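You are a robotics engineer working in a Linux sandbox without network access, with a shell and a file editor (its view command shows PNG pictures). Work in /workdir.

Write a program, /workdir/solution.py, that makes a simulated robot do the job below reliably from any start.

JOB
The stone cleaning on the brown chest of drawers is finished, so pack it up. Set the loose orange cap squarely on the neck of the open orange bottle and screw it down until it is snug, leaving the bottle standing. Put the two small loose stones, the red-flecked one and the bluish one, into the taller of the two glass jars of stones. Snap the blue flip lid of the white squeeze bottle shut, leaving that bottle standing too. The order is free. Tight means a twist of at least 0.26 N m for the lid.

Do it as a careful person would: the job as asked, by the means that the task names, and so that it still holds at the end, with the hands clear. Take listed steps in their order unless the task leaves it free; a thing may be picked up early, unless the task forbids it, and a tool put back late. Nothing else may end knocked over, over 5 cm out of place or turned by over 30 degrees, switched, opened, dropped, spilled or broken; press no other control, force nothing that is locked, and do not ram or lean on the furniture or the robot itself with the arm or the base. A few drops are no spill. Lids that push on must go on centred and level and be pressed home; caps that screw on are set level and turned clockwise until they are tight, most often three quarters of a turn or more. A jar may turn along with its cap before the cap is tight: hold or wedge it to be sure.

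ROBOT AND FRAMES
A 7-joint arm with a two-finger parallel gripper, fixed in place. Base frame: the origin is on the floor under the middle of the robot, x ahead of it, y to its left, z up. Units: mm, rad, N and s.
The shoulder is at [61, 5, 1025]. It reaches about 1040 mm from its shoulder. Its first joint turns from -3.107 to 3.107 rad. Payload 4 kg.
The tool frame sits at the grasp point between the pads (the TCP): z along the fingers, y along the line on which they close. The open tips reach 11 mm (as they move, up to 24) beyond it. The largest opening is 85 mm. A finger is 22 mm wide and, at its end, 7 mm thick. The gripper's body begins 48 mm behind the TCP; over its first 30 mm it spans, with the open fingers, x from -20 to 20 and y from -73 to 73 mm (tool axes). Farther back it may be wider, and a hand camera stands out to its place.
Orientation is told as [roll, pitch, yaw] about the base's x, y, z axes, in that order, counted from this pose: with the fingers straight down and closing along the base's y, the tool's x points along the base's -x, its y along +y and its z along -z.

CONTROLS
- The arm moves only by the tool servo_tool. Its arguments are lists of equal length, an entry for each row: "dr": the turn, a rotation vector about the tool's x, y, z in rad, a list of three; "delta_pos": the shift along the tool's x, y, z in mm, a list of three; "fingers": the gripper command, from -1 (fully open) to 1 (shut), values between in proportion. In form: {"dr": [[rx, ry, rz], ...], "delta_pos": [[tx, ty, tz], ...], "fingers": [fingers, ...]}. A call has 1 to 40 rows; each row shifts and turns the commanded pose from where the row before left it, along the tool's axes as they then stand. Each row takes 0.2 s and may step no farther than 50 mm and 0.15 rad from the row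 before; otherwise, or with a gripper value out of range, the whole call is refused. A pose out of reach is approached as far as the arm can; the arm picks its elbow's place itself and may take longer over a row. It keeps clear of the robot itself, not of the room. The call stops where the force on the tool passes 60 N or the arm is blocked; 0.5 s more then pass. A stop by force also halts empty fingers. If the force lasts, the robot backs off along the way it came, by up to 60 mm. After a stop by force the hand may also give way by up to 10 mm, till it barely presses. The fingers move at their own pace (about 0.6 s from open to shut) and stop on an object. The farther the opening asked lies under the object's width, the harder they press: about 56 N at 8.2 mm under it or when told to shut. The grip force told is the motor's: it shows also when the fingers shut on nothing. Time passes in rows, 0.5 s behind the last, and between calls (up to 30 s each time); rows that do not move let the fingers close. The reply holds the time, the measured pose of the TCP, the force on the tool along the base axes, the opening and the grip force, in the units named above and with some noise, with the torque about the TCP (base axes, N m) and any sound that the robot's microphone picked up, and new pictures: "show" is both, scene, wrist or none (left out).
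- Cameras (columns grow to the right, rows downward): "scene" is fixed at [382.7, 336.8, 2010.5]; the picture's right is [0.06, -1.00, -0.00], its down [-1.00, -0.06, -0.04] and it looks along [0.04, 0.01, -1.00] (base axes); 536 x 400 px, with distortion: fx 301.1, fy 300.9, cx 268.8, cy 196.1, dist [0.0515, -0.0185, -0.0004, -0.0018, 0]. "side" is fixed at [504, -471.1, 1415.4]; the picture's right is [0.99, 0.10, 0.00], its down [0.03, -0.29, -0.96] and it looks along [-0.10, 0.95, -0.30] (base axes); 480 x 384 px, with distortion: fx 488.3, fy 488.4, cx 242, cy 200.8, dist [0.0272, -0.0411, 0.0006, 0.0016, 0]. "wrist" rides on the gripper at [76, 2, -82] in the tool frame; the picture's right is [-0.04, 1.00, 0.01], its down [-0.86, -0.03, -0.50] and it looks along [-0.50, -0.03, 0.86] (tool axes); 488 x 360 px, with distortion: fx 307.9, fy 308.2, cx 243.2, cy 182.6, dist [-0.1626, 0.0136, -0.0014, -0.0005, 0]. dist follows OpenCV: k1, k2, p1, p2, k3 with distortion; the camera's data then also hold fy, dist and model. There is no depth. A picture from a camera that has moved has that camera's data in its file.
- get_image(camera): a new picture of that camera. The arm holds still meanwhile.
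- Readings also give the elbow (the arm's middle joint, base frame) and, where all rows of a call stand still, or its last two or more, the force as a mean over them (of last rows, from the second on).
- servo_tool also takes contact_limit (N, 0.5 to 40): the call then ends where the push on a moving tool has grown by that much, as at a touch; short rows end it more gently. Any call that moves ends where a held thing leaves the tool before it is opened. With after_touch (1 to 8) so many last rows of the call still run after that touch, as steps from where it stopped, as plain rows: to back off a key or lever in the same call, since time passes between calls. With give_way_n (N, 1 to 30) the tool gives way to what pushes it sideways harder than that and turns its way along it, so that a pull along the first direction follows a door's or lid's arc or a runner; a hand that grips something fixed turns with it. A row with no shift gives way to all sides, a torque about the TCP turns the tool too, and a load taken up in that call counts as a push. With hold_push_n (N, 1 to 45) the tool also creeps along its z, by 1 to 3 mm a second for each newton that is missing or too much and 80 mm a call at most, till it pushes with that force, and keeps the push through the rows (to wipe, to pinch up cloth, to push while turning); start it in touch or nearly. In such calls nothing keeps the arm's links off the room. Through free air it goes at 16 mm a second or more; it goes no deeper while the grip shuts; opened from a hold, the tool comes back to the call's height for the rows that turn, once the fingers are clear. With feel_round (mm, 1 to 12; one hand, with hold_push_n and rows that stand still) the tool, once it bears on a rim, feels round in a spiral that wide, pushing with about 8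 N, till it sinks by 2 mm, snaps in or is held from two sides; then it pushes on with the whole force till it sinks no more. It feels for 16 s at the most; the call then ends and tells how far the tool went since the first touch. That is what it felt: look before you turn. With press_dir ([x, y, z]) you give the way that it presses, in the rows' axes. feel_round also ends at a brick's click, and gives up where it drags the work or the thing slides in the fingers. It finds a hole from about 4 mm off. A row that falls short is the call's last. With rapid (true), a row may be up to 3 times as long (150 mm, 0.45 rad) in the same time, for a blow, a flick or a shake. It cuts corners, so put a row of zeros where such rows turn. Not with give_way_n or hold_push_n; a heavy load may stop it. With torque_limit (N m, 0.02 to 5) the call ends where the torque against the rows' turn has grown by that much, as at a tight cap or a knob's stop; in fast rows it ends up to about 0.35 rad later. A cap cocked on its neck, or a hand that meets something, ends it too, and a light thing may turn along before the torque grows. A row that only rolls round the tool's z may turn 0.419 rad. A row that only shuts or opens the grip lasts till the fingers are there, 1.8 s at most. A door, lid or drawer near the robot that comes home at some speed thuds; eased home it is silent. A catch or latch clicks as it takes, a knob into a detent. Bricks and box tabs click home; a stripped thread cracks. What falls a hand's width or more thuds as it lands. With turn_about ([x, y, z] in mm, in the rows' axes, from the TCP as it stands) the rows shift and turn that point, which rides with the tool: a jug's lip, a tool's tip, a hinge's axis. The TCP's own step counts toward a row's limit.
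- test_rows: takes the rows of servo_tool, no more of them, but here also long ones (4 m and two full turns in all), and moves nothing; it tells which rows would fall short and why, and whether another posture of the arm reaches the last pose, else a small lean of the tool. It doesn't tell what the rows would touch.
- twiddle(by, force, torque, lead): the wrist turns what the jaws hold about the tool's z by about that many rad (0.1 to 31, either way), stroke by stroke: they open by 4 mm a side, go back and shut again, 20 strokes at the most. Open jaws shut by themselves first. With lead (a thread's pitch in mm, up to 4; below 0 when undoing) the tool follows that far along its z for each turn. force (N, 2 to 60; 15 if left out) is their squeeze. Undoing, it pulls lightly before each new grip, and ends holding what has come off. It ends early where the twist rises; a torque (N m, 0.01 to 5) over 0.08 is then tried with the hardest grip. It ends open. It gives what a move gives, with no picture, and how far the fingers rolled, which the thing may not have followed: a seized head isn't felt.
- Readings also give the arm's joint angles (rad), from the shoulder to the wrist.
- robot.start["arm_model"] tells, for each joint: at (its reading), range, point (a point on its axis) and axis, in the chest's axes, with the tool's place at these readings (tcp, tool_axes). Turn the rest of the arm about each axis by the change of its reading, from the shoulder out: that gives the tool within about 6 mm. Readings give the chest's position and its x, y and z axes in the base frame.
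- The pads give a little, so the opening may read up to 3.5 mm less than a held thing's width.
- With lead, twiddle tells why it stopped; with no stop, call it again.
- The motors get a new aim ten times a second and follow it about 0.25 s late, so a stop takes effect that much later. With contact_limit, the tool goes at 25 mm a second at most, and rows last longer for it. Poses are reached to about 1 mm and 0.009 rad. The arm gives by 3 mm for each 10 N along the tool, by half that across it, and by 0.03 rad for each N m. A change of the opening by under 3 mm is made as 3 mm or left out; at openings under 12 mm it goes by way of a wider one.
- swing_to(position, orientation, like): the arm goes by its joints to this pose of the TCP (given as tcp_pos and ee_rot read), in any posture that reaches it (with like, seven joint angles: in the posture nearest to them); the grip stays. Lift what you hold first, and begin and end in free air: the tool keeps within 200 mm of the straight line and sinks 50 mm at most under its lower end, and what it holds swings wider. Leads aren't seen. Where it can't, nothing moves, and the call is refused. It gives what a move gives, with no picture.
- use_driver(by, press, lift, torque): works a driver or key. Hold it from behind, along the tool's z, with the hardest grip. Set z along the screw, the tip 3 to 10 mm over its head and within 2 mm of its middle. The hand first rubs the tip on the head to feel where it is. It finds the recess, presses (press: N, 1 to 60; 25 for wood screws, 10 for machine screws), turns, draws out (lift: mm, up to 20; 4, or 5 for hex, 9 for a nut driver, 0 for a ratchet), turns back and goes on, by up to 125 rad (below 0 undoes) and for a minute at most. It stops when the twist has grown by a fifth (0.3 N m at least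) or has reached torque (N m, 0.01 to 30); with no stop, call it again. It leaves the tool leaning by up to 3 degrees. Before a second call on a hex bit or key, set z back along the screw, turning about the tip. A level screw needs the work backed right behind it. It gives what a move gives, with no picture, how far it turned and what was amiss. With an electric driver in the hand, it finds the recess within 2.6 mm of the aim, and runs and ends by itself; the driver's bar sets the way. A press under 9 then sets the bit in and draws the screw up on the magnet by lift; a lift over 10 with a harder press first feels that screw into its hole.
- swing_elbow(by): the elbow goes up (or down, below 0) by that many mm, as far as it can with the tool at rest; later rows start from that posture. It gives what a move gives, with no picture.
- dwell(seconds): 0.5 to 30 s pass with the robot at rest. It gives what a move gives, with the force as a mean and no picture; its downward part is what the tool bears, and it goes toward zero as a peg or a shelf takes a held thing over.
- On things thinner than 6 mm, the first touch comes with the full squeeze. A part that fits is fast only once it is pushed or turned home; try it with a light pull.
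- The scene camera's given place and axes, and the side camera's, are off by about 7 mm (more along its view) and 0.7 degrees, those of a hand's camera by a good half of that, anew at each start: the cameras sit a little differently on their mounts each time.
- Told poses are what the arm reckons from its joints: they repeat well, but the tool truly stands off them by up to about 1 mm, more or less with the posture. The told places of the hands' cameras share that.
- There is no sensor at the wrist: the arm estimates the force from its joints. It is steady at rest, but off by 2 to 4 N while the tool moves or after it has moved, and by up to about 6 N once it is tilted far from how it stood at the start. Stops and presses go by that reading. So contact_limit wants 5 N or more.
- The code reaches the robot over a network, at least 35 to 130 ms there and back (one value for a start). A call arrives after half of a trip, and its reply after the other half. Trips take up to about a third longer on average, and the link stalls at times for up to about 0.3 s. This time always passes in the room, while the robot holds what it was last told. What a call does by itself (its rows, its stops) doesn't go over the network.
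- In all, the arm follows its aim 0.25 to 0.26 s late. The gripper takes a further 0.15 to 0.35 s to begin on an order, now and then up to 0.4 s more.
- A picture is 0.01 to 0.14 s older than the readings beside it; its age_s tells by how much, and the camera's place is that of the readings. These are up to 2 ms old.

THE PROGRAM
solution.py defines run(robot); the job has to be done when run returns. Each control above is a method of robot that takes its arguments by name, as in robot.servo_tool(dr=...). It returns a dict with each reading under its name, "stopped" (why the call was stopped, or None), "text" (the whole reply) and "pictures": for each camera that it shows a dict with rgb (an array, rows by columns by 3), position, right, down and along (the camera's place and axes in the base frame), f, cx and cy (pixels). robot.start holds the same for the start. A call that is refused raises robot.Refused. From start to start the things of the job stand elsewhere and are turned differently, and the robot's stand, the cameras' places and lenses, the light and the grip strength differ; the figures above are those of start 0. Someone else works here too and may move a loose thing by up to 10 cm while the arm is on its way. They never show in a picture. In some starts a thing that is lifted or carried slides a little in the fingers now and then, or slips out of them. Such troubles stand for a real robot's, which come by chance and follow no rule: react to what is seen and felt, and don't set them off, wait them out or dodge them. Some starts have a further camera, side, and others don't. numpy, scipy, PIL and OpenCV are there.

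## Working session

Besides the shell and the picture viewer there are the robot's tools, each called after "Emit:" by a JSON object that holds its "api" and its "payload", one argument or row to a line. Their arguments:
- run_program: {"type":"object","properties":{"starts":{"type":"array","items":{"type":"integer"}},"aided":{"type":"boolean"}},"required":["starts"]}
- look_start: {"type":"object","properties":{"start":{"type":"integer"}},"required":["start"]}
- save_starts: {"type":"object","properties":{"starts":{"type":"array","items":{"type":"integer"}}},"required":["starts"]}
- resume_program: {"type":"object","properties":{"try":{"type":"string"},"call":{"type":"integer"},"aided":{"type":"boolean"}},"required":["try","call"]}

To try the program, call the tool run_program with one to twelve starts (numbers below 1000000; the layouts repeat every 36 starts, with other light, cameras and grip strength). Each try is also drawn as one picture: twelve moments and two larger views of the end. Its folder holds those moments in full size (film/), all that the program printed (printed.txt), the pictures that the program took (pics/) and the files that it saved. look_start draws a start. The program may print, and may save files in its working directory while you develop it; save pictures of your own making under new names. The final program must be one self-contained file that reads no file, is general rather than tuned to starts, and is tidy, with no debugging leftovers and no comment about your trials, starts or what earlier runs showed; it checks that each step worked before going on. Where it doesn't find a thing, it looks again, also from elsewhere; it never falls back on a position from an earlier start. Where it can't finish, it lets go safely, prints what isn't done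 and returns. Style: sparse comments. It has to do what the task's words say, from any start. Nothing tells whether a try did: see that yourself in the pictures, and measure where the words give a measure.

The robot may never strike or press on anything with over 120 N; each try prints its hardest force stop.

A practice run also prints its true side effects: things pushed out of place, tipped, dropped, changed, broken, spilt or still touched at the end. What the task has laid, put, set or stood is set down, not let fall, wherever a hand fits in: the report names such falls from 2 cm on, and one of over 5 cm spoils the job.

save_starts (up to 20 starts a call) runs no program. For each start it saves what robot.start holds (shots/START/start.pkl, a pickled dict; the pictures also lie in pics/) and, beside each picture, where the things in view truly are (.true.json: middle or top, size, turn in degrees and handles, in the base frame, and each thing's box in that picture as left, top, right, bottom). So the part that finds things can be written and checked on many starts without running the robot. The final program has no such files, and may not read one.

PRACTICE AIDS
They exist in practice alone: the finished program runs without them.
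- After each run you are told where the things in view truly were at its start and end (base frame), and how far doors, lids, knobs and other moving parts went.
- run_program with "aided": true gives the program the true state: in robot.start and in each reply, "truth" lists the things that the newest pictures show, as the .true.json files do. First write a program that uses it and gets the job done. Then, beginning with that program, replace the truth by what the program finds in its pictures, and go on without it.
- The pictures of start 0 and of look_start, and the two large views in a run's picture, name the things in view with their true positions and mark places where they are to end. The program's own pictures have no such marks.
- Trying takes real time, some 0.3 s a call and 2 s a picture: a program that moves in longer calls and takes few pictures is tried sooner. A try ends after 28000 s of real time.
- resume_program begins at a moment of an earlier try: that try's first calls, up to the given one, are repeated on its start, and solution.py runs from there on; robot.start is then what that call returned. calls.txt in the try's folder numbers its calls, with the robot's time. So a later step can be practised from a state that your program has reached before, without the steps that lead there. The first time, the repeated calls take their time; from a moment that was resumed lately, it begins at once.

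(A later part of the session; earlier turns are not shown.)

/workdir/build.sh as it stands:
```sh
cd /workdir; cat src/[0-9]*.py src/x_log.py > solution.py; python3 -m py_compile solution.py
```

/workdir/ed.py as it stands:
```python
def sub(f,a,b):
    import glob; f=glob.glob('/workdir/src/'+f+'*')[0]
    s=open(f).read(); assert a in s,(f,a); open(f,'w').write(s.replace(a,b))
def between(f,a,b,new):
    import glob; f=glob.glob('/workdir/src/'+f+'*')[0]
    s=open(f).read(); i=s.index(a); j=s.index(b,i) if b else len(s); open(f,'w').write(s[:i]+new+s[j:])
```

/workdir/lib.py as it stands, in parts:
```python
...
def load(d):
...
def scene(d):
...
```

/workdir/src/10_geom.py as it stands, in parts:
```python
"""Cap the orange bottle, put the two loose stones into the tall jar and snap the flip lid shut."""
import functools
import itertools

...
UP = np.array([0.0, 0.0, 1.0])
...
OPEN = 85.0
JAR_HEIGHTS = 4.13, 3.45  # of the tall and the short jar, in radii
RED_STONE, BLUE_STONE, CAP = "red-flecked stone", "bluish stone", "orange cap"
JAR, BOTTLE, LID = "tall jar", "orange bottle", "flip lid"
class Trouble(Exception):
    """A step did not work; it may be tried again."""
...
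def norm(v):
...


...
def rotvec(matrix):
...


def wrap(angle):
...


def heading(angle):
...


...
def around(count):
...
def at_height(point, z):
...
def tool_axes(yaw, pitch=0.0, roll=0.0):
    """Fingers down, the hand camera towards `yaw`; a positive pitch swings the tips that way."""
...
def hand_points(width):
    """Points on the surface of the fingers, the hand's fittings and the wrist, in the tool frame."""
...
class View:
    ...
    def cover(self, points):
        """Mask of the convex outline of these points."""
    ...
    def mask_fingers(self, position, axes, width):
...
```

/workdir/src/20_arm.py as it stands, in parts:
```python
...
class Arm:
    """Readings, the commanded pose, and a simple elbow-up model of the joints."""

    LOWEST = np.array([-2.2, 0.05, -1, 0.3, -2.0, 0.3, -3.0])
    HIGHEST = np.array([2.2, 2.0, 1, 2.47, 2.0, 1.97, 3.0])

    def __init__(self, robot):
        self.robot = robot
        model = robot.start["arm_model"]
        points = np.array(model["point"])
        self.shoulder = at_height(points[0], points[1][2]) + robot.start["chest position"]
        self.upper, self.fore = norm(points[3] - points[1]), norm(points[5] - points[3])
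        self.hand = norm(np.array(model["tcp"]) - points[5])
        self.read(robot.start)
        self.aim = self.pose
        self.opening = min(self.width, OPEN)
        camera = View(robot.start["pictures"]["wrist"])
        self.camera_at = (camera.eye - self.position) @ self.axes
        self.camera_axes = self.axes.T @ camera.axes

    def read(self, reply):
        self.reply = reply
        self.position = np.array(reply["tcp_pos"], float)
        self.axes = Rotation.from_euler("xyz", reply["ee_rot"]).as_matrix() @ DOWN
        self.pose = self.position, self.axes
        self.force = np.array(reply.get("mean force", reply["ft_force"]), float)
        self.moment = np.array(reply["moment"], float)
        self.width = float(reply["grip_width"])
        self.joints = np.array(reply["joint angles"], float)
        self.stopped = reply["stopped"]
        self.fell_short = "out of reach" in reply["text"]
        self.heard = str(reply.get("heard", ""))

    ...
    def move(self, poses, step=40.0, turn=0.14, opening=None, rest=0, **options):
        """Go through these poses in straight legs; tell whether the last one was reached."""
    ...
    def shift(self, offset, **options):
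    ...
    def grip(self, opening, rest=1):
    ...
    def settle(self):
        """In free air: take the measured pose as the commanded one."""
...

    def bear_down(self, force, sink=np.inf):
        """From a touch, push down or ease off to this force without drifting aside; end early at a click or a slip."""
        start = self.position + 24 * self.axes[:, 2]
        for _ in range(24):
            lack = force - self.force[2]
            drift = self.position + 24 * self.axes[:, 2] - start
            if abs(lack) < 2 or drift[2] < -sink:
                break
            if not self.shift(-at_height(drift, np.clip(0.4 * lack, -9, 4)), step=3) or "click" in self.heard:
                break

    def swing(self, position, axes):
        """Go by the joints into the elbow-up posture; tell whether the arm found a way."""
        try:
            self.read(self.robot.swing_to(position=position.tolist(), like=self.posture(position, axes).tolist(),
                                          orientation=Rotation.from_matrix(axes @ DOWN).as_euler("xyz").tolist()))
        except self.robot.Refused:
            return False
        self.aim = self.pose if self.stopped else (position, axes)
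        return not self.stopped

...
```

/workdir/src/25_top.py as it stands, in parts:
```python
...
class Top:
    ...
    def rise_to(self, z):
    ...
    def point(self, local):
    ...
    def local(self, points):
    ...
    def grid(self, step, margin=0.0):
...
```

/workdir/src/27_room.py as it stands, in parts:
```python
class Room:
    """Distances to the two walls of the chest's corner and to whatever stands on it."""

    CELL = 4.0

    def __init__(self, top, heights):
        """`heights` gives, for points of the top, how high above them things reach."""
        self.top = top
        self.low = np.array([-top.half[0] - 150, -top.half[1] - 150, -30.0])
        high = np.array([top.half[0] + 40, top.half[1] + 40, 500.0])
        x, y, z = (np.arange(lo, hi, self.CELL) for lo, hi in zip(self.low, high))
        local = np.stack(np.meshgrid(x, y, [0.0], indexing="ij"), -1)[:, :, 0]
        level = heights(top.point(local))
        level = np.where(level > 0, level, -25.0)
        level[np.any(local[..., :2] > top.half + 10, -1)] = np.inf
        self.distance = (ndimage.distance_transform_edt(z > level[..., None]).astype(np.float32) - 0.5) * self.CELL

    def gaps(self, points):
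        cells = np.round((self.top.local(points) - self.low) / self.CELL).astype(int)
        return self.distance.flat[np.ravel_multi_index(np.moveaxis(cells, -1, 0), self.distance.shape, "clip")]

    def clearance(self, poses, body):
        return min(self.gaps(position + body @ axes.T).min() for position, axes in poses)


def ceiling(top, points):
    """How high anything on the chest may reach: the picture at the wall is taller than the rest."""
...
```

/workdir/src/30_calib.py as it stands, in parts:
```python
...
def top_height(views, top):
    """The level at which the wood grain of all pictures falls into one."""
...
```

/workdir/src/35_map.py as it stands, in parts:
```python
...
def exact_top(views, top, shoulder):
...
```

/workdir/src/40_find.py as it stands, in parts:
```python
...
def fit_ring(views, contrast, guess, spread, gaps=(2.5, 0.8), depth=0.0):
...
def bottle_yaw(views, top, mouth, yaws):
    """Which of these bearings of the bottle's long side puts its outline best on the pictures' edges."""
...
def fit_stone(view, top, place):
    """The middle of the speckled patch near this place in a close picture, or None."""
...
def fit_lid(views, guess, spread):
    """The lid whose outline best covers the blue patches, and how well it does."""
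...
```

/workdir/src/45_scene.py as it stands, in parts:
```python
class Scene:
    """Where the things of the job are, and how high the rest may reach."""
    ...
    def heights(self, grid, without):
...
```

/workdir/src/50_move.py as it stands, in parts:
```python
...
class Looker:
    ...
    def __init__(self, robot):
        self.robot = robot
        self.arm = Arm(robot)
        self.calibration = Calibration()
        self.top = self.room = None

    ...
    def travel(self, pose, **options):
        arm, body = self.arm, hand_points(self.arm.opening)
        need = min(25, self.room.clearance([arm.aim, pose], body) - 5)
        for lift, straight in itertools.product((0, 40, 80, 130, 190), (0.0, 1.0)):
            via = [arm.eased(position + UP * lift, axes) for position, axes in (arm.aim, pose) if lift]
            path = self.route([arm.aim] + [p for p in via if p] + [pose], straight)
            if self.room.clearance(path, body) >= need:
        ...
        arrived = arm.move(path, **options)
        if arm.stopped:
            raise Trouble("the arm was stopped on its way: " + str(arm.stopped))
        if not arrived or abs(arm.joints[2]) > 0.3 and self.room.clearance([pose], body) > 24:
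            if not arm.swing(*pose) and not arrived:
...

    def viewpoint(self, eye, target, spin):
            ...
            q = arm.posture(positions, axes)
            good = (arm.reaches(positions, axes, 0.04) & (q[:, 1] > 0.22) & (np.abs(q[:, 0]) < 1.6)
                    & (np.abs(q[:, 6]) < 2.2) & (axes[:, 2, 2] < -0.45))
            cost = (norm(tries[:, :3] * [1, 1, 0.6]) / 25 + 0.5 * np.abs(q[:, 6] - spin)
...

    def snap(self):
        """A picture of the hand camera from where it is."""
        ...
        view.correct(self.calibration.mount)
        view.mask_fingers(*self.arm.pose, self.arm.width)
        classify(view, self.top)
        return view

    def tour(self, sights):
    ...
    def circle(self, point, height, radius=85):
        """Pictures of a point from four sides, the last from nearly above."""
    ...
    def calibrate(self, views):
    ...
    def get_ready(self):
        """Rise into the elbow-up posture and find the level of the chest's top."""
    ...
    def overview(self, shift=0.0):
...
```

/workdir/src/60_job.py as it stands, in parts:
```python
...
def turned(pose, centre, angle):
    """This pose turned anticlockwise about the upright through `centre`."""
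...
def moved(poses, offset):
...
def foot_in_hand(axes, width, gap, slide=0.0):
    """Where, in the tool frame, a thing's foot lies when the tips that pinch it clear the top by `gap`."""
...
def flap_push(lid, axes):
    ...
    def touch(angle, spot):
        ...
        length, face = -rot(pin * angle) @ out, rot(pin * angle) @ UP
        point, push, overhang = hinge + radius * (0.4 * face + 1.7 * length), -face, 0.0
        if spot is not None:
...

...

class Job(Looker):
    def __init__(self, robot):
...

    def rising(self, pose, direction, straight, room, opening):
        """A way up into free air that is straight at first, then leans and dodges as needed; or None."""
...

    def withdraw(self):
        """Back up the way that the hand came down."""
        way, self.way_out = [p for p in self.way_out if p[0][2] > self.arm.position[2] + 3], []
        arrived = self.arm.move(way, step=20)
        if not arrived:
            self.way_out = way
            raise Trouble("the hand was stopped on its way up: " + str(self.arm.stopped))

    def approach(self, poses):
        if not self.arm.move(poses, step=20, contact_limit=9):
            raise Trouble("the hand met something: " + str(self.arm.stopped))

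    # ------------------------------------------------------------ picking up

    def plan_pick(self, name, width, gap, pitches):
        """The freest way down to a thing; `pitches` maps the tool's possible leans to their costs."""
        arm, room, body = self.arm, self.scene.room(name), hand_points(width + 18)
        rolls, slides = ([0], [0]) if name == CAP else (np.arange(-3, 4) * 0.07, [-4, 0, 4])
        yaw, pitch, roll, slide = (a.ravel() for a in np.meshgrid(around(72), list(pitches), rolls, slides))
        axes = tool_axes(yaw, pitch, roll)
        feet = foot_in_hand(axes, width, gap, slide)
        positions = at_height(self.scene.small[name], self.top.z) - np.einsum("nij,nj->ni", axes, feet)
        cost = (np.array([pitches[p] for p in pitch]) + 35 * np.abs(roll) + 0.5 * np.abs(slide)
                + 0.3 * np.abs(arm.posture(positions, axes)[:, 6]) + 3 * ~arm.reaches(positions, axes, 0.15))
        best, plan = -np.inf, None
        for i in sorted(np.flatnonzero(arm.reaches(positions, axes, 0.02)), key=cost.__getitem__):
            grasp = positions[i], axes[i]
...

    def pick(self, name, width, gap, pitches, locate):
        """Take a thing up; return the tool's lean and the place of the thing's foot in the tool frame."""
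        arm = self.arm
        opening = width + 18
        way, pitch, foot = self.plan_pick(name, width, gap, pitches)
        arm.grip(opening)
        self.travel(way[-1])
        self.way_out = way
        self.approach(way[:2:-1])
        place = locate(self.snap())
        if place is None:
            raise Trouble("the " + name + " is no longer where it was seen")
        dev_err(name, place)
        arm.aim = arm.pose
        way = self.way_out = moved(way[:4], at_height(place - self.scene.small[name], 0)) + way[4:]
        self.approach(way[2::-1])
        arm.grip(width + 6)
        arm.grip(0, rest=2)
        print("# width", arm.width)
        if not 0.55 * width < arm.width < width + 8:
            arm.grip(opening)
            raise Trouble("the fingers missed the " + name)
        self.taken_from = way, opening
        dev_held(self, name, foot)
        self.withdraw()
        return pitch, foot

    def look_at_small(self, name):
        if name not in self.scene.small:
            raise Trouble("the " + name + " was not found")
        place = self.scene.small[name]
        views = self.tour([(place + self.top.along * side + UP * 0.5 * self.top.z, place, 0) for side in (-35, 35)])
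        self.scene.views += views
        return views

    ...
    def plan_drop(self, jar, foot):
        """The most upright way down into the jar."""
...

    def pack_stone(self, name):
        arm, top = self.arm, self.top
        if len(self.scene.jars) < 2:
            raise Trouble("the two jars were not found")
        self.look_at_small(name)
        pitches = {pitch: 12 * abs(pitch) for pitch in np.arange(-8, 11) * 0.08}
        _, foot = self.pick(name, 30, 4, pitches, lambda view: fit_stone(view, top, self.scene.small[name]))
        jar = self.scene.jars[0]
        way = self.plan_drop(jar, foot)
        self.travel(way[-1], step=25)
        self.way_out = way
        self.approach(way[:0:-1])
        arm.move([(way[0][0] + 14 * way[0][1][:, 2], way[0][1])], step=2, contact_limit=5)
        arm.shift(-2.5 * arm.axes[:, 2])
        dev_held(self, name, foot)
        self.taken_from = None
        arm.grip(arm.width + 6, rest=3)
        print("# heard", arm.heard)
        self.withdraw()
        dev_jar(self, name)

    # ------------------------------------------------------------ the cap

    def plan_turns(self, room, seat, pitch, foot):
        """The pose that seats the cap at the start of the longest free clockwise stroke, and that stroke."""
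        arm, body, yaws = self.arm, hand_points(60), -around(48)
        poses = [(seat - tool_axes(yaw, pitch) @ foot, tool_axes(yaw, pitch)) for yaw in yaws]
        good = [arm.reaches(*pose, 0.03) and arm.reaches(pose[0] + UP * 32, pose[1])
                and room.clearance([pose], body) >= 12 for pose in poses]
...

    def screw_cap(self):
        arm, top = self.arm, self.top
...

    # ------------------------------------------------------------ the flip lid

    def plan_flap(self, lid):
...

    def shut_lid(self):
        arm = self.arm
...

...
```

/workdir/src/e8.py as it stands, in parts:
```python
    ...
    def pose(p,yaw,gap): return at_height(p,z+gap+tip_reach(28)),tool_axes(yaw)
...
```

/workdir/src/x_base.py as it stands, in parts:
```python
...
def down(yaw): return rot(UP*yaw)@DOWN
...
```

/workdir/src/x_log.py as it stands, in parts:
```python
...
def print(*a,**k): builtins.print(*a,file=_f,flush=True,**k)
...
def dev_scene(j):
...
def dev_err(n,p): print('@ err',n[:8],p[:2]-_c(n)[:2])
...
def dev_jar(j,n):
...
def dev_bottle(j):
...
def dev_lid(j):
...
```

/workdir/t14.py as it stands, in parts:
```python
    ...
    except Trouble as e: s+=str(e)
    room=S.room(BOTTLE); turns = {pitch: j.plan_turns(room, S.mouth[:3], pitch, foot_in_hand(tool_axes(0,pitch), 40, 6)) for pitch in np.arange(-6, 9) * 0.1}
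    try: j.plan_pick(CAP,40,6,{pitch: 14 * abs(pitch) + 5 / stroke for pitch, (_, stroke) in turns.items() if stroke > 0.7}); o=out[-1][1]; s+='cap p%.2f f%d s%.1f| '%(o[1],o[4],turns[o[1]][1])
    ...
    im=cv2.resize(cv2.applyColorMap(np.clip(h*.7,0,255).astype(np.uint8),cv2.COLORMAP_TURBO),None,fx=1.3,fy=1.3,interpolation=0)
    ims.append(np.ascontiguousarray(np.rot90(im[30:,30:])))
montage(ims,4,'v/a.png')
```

```bash
cd /workdir && cp -r src src_old && python3 - <<'E'
from ed import *
sub('10','import functools\n','import collections\nimport functools\n')
sub('10','JAR_HEIGHTS = ','MAST = np.array([-68.0, 177.0])  # the post on the robot\'s own base\nJAR_HEIGHTS = ')
sub('20','HIGHEST = np.array([2.2,','HIGHEST = np.array([1.5,')
sub('20','''        self.read(robot.start)
''','''        self.heard = ""
        self.read(robot.start)
''')
sub('20','self.heard = str(reply.get("heard", ""))','self.heard += str(reply.get("heard") or "")')
between('20','    def bear_down','    def swing','''    def bear_down(self, force, sink=np.inf):
        """From a touch, push down or ease off to this force without drifting aside.

        It ends early at a click, where the hand has sunk by `sink`, or where the arm would count as blocked."""
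        start, self.heard = self.position + 24 * self.axes[:, 2], ""
        for _ in range(24):
            lack = min(force - self.force[2], 2 * (34 + self.aim[0][2] - self.position[2]))
            drift = self.position + 24 * self.axes[:, 2] - start
            if abs(lack) < 2 or drift[2] < -sink:
                break
            if not self.shift(-at_height(drift, np.clip(0.45 * lack, -9, 4)), step=3) or "click" in self.heard:
                break

''')
sub('27','''        level = heights(top.point(local))
        level = np.where(level > 0, level, -25.0)
        level[np.any(local[..., :2] > top.half + 10, -1)] = np.inf
''','''        grid = top.point(local)
        level = heights(grid)
        level = np.where(level > 0, level, -25.0)
        level[np.any(local[..., :2] > top.half + 10, -1) | (norm(grid[..., :2] - MAST) < 40)] = np.inf
''')
sub('27',"Distances to the two walls of the chest's corner and to whatever stands on it.","Distances to the robot's mast, to the two walls of the chest's corner and to whatever stands on it.")
sub('27','-top.half[0] - 150, -top.half[1] - 150,','-top.half[0] - 220, -top.half[1] - 220,')
sub('50','self.top = self.room = None','self.top = self.room = self.load = None')
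sub('50','hand_points(self.arm.opening)','hand_points(round(self.arm.width))')
sub('50','''        if arm.stopped:
            raise Trouble("the arm was stopped on its way: " + str(arm.stopped))
''','''        if arm.stopped and "robot's body" not in arm.stopped:
            raise Trouble("the arm " + arm.stopped)
''')
sub('50','(np.abs(q[:, 0]) < 1.6)\n','(np.abs(q[:, 0] + 0.15) < 1.5)\n')
sub('50','''        view.mask_fingers(*self.arm.pose, self.arm.width)
''','''        view.mask_fingers(*self.arm.pose, self.arm.width)
        if self.load:
            view.usable &= ~view.cover(self.arm.position + self.load.outline @ self.arm.axes.T)
''')
between('60','class Job(Looker):','    def rising','''class Load(collections.namedtuple("Load", "name foot pitch way opening")):
    """A thing in the hand: its foot in the tool frame, and how the hand came down to it."""

    @property
    def outline(self):
        ring = heading(around(16)) * (self.opening / 2 - 6)
        return self.foot + np.vstack([ring - UP, ring + 27 * UP]) @ self.way[0][1]


class Screwer:
    """Turns a cap that sits on its neck, with a new grip at either end of the hand's free stroke."""

    LEAD, THREAD = 0.64, 4.7  # mm for each rad; rad until it is down

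    def __init__(self, arm, load, stroke):
        self.arm, self.load, self.stroke = arm, load, stroke
        self.level = self.cap()[2]
        self.used = self.total = 0.0

    def cap(self):
        return self.arm.position + self.arm.axes @ self.load.foot

    def wind(self, angle, sink):
        position, axes = self.arm.aim
        parts = np.linspace(0, 1, int(abs(angle) / 0.14) + 2)[1:]
        self.arm.move([turned((position - UP * sink * part, axes), position + axes @ self.load.foot, -angle * part)
                       for part in parts])
        angle -= wrap(rotvec(self.arm.aim[1] @ axes.T)[2] + angle)
        self.used += angle
        return angle

    def twist(self, angle, push):
        """Turn the cap clockwise while the bottle is pressed on the chest with this force."""
        arm, level = self.arm, self.level - self.LEAD * np.clip(self.total, 0, self.THREAD)
        if not -0.01 < self.used + angle < self.stroke or self.cap()[2] < level - 3.5:
            arm.bear_down(1)
            arm.grip(self.load.opening - 4)
            self.wind(self.stroke * (angle < 0) - self.used, self.cap()[2] - level)
            arm.grip(0, rest=2)
        arm.bear_down(push, 2)
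        self.total += self.wind(angle, self.LEAD * angle)
        dev_twist(self, angle, push)


class Job(Looker):
    def __init__(self, robot):
        super().__init__(robot)
        self.scene = self.hinge = None
        self.done = []
        self.way_out = []
        self.surveys = 0

    def survey(self, earlier=()):
        """Look the whole chest over, each time from other places."""
        self.room = Room(self.top, lambda points: ceiling(self.top, points))
        if not self.load:
            self.arm.grip(OPEN)
        views = self.overview((0, 60, -60)[self.surveys % 3])
        self.surveys += 1
        if earlier:
            self.calibrate(views)
            views += earlier
            self.top.rise_to(top_height(views, self.top))
            self.top = exact_top(views, self.top, self.arm.shoulder)
        self.scene = Scene(views, self.top)
        self.room = self.scene.room()
        dev_scene(self)

''')
between('60','    def withdraw','    # ------------------------------------------------------------ picking','''    def withdraw(self):
        """Back up the way that the hand came down."""
        self.way_out = [pose for pose in self.way_out if pose[0][2] > self.arm.position[2] + 3]
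        if not self.arm.move(self.way_out, step=20):
            raise Trouble("the hand did not get back up")
        self.way_out = []

    def approach(self, poses):
        if not self.arm.move(poses, step=20, contact_limit=9):
            raise Trouble("the hand " + (self.arm.stopped or "fell short"))

    def carry_to(self, way):
        """Bring the load to the upper end of this way."""
        self.travel(way[-1], step=25)
        self.way_out = way
        self.check_load()

    def check_load(self):
        if self.arm.width < 8:
            raise Trouble("it slipped out of the fingers")

    def let_go(self, opening):
        self.arm.grip(opening, rest=3)
        self.arm.aim, self.load = self.arm.pose, None

''')
between('60','    def pick(self','    def look_at_small','''    def pick(self, name, width, gap, pitches, locate):
        """Take a thing up; `locate` tells its exact place from a last picture."""
        arm, opening = self.arm, width + 18
        way, pitch, foot = self.plan_pick(name, width, gap, pitches)
        arm.grip(opening)
        self.travel(way[-1])
        self.way_out = way
        self.approach(way[:2:-1])
        place = locate(self.snap())
        if place is None:
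            raise Trouble("it is no longer where it was seen")
        dev_err(name, place)
        arm.aim = arm.pose
        way = self.way_out = moved(way[:4], at_height(place - self.scene.small[name], 0)) + way[4:]
        self.approach(way[2::-1])
        arm.grip(width + 6)
        arm.grip(0, rest=2)
        print("# width", arm.width)
        if not 0.5 * width < arm.width < width + 10:
            arm.grip(opening)
            raise Trouble("the fingers missed it")
        self.load = Load(name, foot, pitch, way, opening)
        self.withdraw()
        self.check_load()

    def put_back(self):
        way = self.load.way
        self.carry_to(way)
        self.approach(way[:0:-1])
        self.arm.move(moved(way[:1], -3 * UP), step=2, contact_limit=5)
        self.let_go(self.load.opening)
        self.withdraw()

''')
between('60','    def pack_stone','    # ------------------------------------------------------------ the cap','''    def pack_stone(self, name):
        arm, top = self.arm, self.top
        if len(self.scene.jars) < 2:
            raise Trouble("the two jars were not found")
        if not self.load:
            self.look_at_small(name)
            pitches = {pitch: 12 * abs(pitch) for pitch in np.arange(-8, 11) * 0.08}
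            self.pick(name, 30, 4, pitches, lambda view: fit_stone(view, top, self.scene.small[name]))
        jar = self.scene.jars[0]
        way = self.plan_drop(jar, self.load.foot)
        self.carry_to(way)
        ring, score = fit_ring([self.snap()], greyer, [*jar[:2], top.z + 4, jar[3]], [20, 20, 0, 0], (3.0,))
        print("# jar", ring[:2] - jar[:2], score)
        self.approach(way[:0:-1])
        arm.move(moved(way[:1], 14 * way[0][1][:, 2]), step=2, contact_limit=5)
        self.check_load()
        print("# rim", arm.position[2] - way[0][0][2], arm.width)
        if not arm.stopped:
            raise Trouble("the hand did not feel the jar")
        arm.shift(-2.5 * arm.axes[:, 2])
        self.let_go(arm.width + 6)
        self.withdraw()
        arm.grip(0)
        if arm.width > 8:
            raise Trouble("it stayed between the fingers")
        dev_jar(self, name)

''')
between('60','    def screw_cap','    # ------------------------------------------------------------ the flip lid','''    def pick_cap(self, room, mouth):
        """Take the cap with a lean of the tool that also lets it turn on the bottle."""
        width, height = 2 * mouth[3] + 6.5, 1.45 * mouth[3]
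        views = self.look_at_small(CAP)
        guess = [*self.scene.small[CAP][:2], self.top.z + height - 1, width / 2]
        cap, _ = fit_ring(views, more_orange, guess, [8, 8, 0, 0], depth=height - 2)
        strokes = {pitch: self.plan_turns(room, mouth, pitch, foot_in_hand(tool_axes(0, pitch), width, 6))[1]
                   for pitch in np.arange(-6, 9) * 0.1}

        def locate(view):
            ring, score = fit_ring([view], more_orange, cap, [10, 10, 0, 2], depth=height - 2)
            print("# cap close", ring - cap, score)
            return ring[:3] if score > 0.45 else None

        self.pick(CAP, width, 6, {p: 14 * abs(p) + 5 / stroke for p, stroke in strokes.items() if stroke > 0.7}, locate)

    def sees_mouth(self, mouth, within):
        ring, score = fit_ring([self.snap()], hollow, mouth, [2 * within, 2 * within, 0, 0])
        print("# mouth close", (ring - mouth)[:2], score)
        return score > 0.35 and norm(ring - mouth) < within

    def seat_cap(self, seated):
        """Dab the cap down in widening rings until it slides over the neck."""
        arm = self.arm
        for offset in [0 * UP, *heading(around(6)) * 1.1, *heading(around(12)) * 2.1, *heading(around(18)) * 3.1]:
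            arm.move(moved([seated], 21 * UP + offset), step=5, contact_limit=9)
            arm.move(moved([seated], -10 * UP + offset), step=2, contact_limit=6)
            self.check_load()
            if not arm.stopped:
                break
            if arm.position[2] < seated[0][2] + 8:
                print("# seat", offset[:2], arm.position - seated[0])
                return
            arm.shift(4 * UP)
            arm.settle()
        raise Trouble("the cap did not go over the neck")

    def tighten(self, screwer, mouth, yaw):
        """Turn under ever more pressure, each time until the bottle turns along; tell whether the cap went down.

        Pressed with 50 N, the bottle holds about 0.5 N m before it slips on the chest."""
        def bottle_turn(near):
            yaws = yaw - near + np.arange(-0.6, 0.6, 0.02)
            return yaw - bottle_yaw([self.snap()], self.top, at_height(screwer.cap(), mouth[2]), yaws)

        turn, lags = 0.0, []
        for push in (10, 22, 50):
            before = turn
            for _ in range(28):
                screwer.twist(0.3, push)
                turn = bottle_turn(turn)
                lags.append(round(np.degrees(turn)))
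                if turn > before + 0.15:
                    break
            followed = turn > before + 0.15
            lags.append("F%d" % self.arm.force[2])
            for _ in range(3):
                if turn > (0.25 if push == 50 else 0.0):
                    screwer.twist(-min(turn + 0.1, 0.6), 1)
                    turn = bottle_turn(turn - 0.2)
                    lags.append("<%d" % round(np.degrees(turn)))
            if not followed or push > 10 and screwer.total < 0.6 * screwer.THREAD:
                print("# BAD lags", *lags)
                return False
        print("# lags", len(lags), *lags[12:], screwer.total)
        return True

    def screw_cap(self):
        arm, top = self.arm, self.top
        if self.scene.mouth is None:
            raise Trouble("the orange bottle was not found")
        views = self.circle(self.scene.mouth[:3], 200)
        self.calibrate(views)
        mouth, score = fit_ring(views, hollow, self.scene.mouth, [5, 5, 12, 2])
        print("# mouth", score); dev_err(BOTTLE, mouth)
        if score < 0.45:
            raise Trouble("the bottle's open mouth was not found")
        yaw = bottle_yaw(views, top, mouth, np.arange(-0.2, 3.4, 0.02))
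        room = self.scene.room(BOTTLE)
        if not self.load:
            self.pick_cap(room, mouth)
        seated, stroke = self.plan_turns(room, mouth, self.load.pitch, self.load.foot)
        way = self.rising(seated, UP, 32, room, self.load.opening)
        if stroke < 0.65 or not way:
            raise Trouble("the hand has no room at the bottle")
        self.carry_to(way)
        self.approach(way[:2:-1])
        if not self.sees_mouth(mouth, 3):
            raise Trouble("the bottle is no longer where it was seen")
        arm.aim = arm.pose
        arm.move([way[3]])
        self.seat_cap(seated)
        dev_bottle(self)
        screwer = Screwer(arm, self.load, stroke)
        tight = self.tighten(screwer, mouth, yaw)
        for _ in range(0 if tight else int(min(screwer.total, screwer.THREAD) / 0.3) + 3):
            screwer.twist(-0.3, 25)
        arm.bear_down(1)
        dev_twist(screwer, 0, 0)
        arm.aim = low = arm.pose
        self.way_out = self.rising(low, UP, 32, room, self.load.opening) or moved([low], 32 * UP)
        if not tight:
            place = np.r_[screwer.cap()[:2], mouth[2:]]
            arm.shift(32 * UP, step=5)
            if self.sees_mouth(place, 4):
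                self.withdraw()
                self.put_back()
                raise Trouble("the cap did not take the thread")
            arm.move([low], step=3)
        self.let_go(self.load.opening)
        self.withdraw()
        dev_bottle(self)
        if not tight:
            raise Trouble("the cap is on, but may not be tight")

''')
sub('60','''    def plan_turns(self, room, seat, pitch, foot):''','''    def plan_turns(self, room, mouth, pitch, foot):''')
sub('60','''[(seat - tool_axes(yaw, pitch) @ foot,''','''[(mouth[:3] - 2 * UP - tool_axes(yaw, pitch) @ foot,''')
sub('60','0.4 * face + 1.7 * length','0.4 * face + 1.85 * length')
between('60','    def shut_lid',None,'''    def measure_lid(self):
        if self.scene.lid is None:
            raise Trouble("the blue lid was not found")
        guess, spread = [*self.scene.lid, 19, 0, 1.4], [16, 16, 14, 3, np.pi, 1.4]
        if self.hinge is not None:  # a flap that is down hides which side its hinge is on
            guess[4], spread[4] = self.hinge, 0.05
        lid, score = fit_lid(self.circle(self.scene.lid, 230), guess, spread)
        print("# lid", lid, score)
        if score < 0.45:
            raise Trouble("the blue lid is no longer where it was seen")
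        return lid

    def shut_lid(self):
        arm, lid = self.arm, self.measure_lid()
        path, way_in, way_out = self.plan_flap(lid)
        self.travel(way_in[-1])
        seen, score = fit_lid([self.snap()], lid, [10, 10, 0, 0, 0, 0])
        print("# lid close", (seen - lid)[:2], score)
        arm.grip(0)
        self.way_out = way_in
        self.approach(way_in[::-1])
        self.hinge, arm.heard = lid[4], ""
        arm.move(path, step=3, contact_limit=9)
        if norm(arm.position - path[-1][0]) > 8:
            raise Trouble("the flap did not fold down")
        self.way_out = way_out
        arm.shift(-16 * UP, step=1.5, contact_limit=6)
        rest = arm.pose
        if "click" not in arm.heard:
            arm.bear_down(52, 8)
        print("# press", arm.position - rest[0], arm.aim[0] - rest[0], arm.force, arm.heard)
        if "click" not in arm.heard and 24 < arm.force[2] < 48:
            arm.shift((arm.aim[0] - arm.position) * (52 / arm.force[2] - 1))  # the stretched arm gives more
            print("# thrust", arm.position - rest[0], arm.force, arm.heard, arm.stopped)
        arm.move([rest], step=8)
        self.withdraw()
        dev_lid(self)
        if "click" not in arm.heard:
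            raise Trouble("the lid did not click")

    # ------------------------------------------------------------ the whole job

    def recover(self):
        """Bring the hand into free air after a trouble."""
        arm = self.arm
        arm.settle()
        if self.load and arm.width < 8:
            self.load = None
        if not self.way_out and self.room.clearance([arm.pose], hand_points(round(arm.width))) < 20:
            self.way_out = self.rising(arm.pose, UP, 5, self.room, round(arm.width)) or []
        self.withdraw()

    def attempt(self, name, step):
        """Try a step a few times, looking anew after each failure; the hand ends empty."""
        for _ in range(3):
            carried = self.load
            try:
                if self.scene is None:
                    self.survey()
                if not self.load:
                    self.arm.grip(OPEN)
                step()
                self.done.append(name)
                self.scene.small.pop(name, None)
                return
            except Trouble as trouble:
                print(f"{name}: {trouble}")
                self.scene = None
                self.recover()
                if carried and self.load:
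                    self.put_back()
        if self.load:
            self.put_back()

    def work(self):
        self.survey(self.get_ready())
        steps = {CAP: self.screw_cap, RED_STONE: lambda: self.pack_stone(RED_STONE),
                 BLUE_STONE: lambda: self.pack_stone(BLUE_STONE), LID: self.shut_lid}
        for name in 2 * list(steps):
            TAG[0] = name
            if name not in self.done:
                self.attempt(name, steps[name])


def run(robot):
    job = Job(robot)
    try:
        job.work()
    except (Trouble, robot.Refused) as trouble:
        print("gave up:", trouble)
    for name in (CAP, RED_STONE, BLUE_STONE, LID):
        print(f"{name}: {'done' if name in job.done else 'NOT done'}")
''')
E
cat >> src/x_log.py <<'E'
TW=[]
def dev_twist(s,angle,push):
    a=s.arm
    if push!=10: TW.append('%d:%d'%(a.force[2],100*(a.moment+np.cross(a.position-s.cap(),a.force)/1000)[2]))
    if push==0: print('# tw',*TW,'sunk %.1f'%(s.level-s.cap()[2]),'G',a.reply['gripper_force'])
E
sed -i 's/^def print(\*a,\*\*k): .*/def print(*a,**k):\n    builtins.print(*a,file=_f,flush=True,**k)\n    if str(a[0])[0] not in "#@" and not str(a[0]).endswith(": done"): builtins.print(str(a[0])[:90],*a[1:])/' src/x_log.py; sh build.sh; python3 - <<'E'
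import re
s=open('/workdir/t14.py').read().replace('S.mouth[:3], pitch','S.mouth, pitch').replace('im[30:,30:]','im[45:,45:]'); open('/workdir/t14.py','w').write(s)
E
ls runs | grep "^01[01]" | tr '\n' ' '; (python3 t14.py 010 011 2>&1 | tail -30)
```

```text
010_start1 010_start11 010_start13 010_start15 010_start16 010_start18 010_start19 010_start2 010_start3 010_start4 010_start7 010_start8 011_start0 011_start10 011_start12 011_start14 011_start17 011_start38 011_start40 011_start49 011_start5 011_start51 011_start6 011_start9 t1 r p0.00 r0.00 s0 f26 q2.6| b p-0.32 r0.00 s0 f21 q-0.7| drop p0.0 f41 | cap p-0.20 f34 s5.9|  9s
t2 r p-0.40 r0.00 s0 f14 q1.2| b p-0.32 r0.00 s0 f26 q0.3| drop p0.2 f22 | cap p0.00 f24 s5.8|  11s
t3 r p-0.40 r-0.21 s-4 f2 q-0.8| b p0.00 r0.00 s0 f26 q-0.2| drop p0.0 f24 | cap p-0.10 f21 s5.8|  7s
t4 r p-0.32 r0.00 s0 f24 q2.0| NONE | drop p0.3 f88 | cap p0.60 f26 s1.4|  10s
t7 r p0.00 r0.00 s0 f18 q0.9| b p0.00 r0.00 s0 f22 q2.2| drop p0.0 f35 | cap p-0.40 f14 s5.6|  9s
t8 r p-0.32 r0.00 s0 f18 q-1.1| b p-0.56 r0.00 s0 f19 q-0.7| drop p0.0 f46 | cap p0.00 f28 s5.8|  9s
11 r p0.00 r0.00 s0 f30 q-0.0| b p0.00 r0.00 s0 f20 q-2.8| drop p0.0 f37 | cap p0.40 f29 s1.0|  7s
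13 r p-0.40 r0.00 s0 f18 q-0.3| b p0.00 r-0.07 s-4 f2 q-1.7| drop p0.0 f33 | cap p-0.60 f18 s3.9|  9s
15 r p0.00 r0.00 s0 f21 q0.7| NONE | drop p0.1 f59 | cap p-0.20 f18 s3.8|  10s
16 r p0.00 r0.00 s0 f30 q-0.0| b p-0.40 r0.00 s0 f18 q1.7| drop p0.0 f25 | cap p0.00 f15 s5.8|  10s
18 r p-0.48 r0.00 s0 f9 q-0.8| b p-0.08 r0.21 s0 f12 q-1.4| drop p0.0 f33 | cap p0.50 f3 s3.3|  7s
19 r p-0.16 r0.00 s0 f21 q2.8| b p0.00 r0.00 s0 f21 q-0.4| drop p0.1 f26 | cap p0.00 f30 s5.8|  12s
t0 r p-0.48 r0.00 s0 f23 q-0.9| b p0.00 r0.00 s0 f18 q2.7| drop p0.0 f23 | cap p0.00 f34 s5.8|  12s
t5 r p0.00 r0.00 s0 f24 q0.8| b p0.08 r0.00 s0 f12 q2.4| drop p0.0 f22 | cap p-0.10 f22 s5.8|  9s
t6 r p0.00 r0.00 s0 f22 q-2.6| b p0.00 r-0.14 s0 f2 q-2.4| drop p0.0 f33 | cap p-0.10 f20 s5.9|  8s
t9 r p0.00 r0.00 s0 f10 q-2.8| NONE | drop p0.0 f30 | cap p-0.20 f29 s5.9|  9s
10 r p0.00 r0.00 s0 f21 q0.8| b p-0.08 r0.00 s0 f18 q-2.5| drop p0.0 f30 | cap p-0.30 f23 s2.1|  8s
12 r p0.00 r0.00 s0 f27 q1.7| b p0.08 r0.00 s4 f2 q2.6| drop p-0.2 f22 | cap p-0.10 f14 s5.9|  8s
14 r p0.00 r0.00 s0 f28 q0.0| b p0.00 r0.00 s0 f22 q-2.7| drop p0.0 f34 | cap p-0.30 f18 s2.4|  9s
17 r p-0.48 r0.00 s0 f18 q0.9| b p-0.64 r0.00 s0 f18 q-0.1| drop p0.0 f35 | cap p-0.10 f21 s5.8|  10s
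38 r p-0.40 r0.00 s0 f15 q1.2| b p-0.40 r0.00 s0 f23 q0.5| drop p0.2 f79 | cap p0.00 f24 s5.8|  12s
40 r p-0.32 r0.00 s0 f22 q1.7| NONE | drop p0.3 f87 | cap p0.70 f34 s0.9|  9s
49 r p-0.48 r0.00 s0 f19 q-0.2| b p0.00 r0.00 s0 f2 q-1.4| drop p0.0 f42 | cap p-0.50 f18 s3.8|  10s
51 r p-0.16 r0.00 s0 f22 q0.9| NONE | drop p0.0 f22 | cap p-0.20 f14 s3.7|  11s
```

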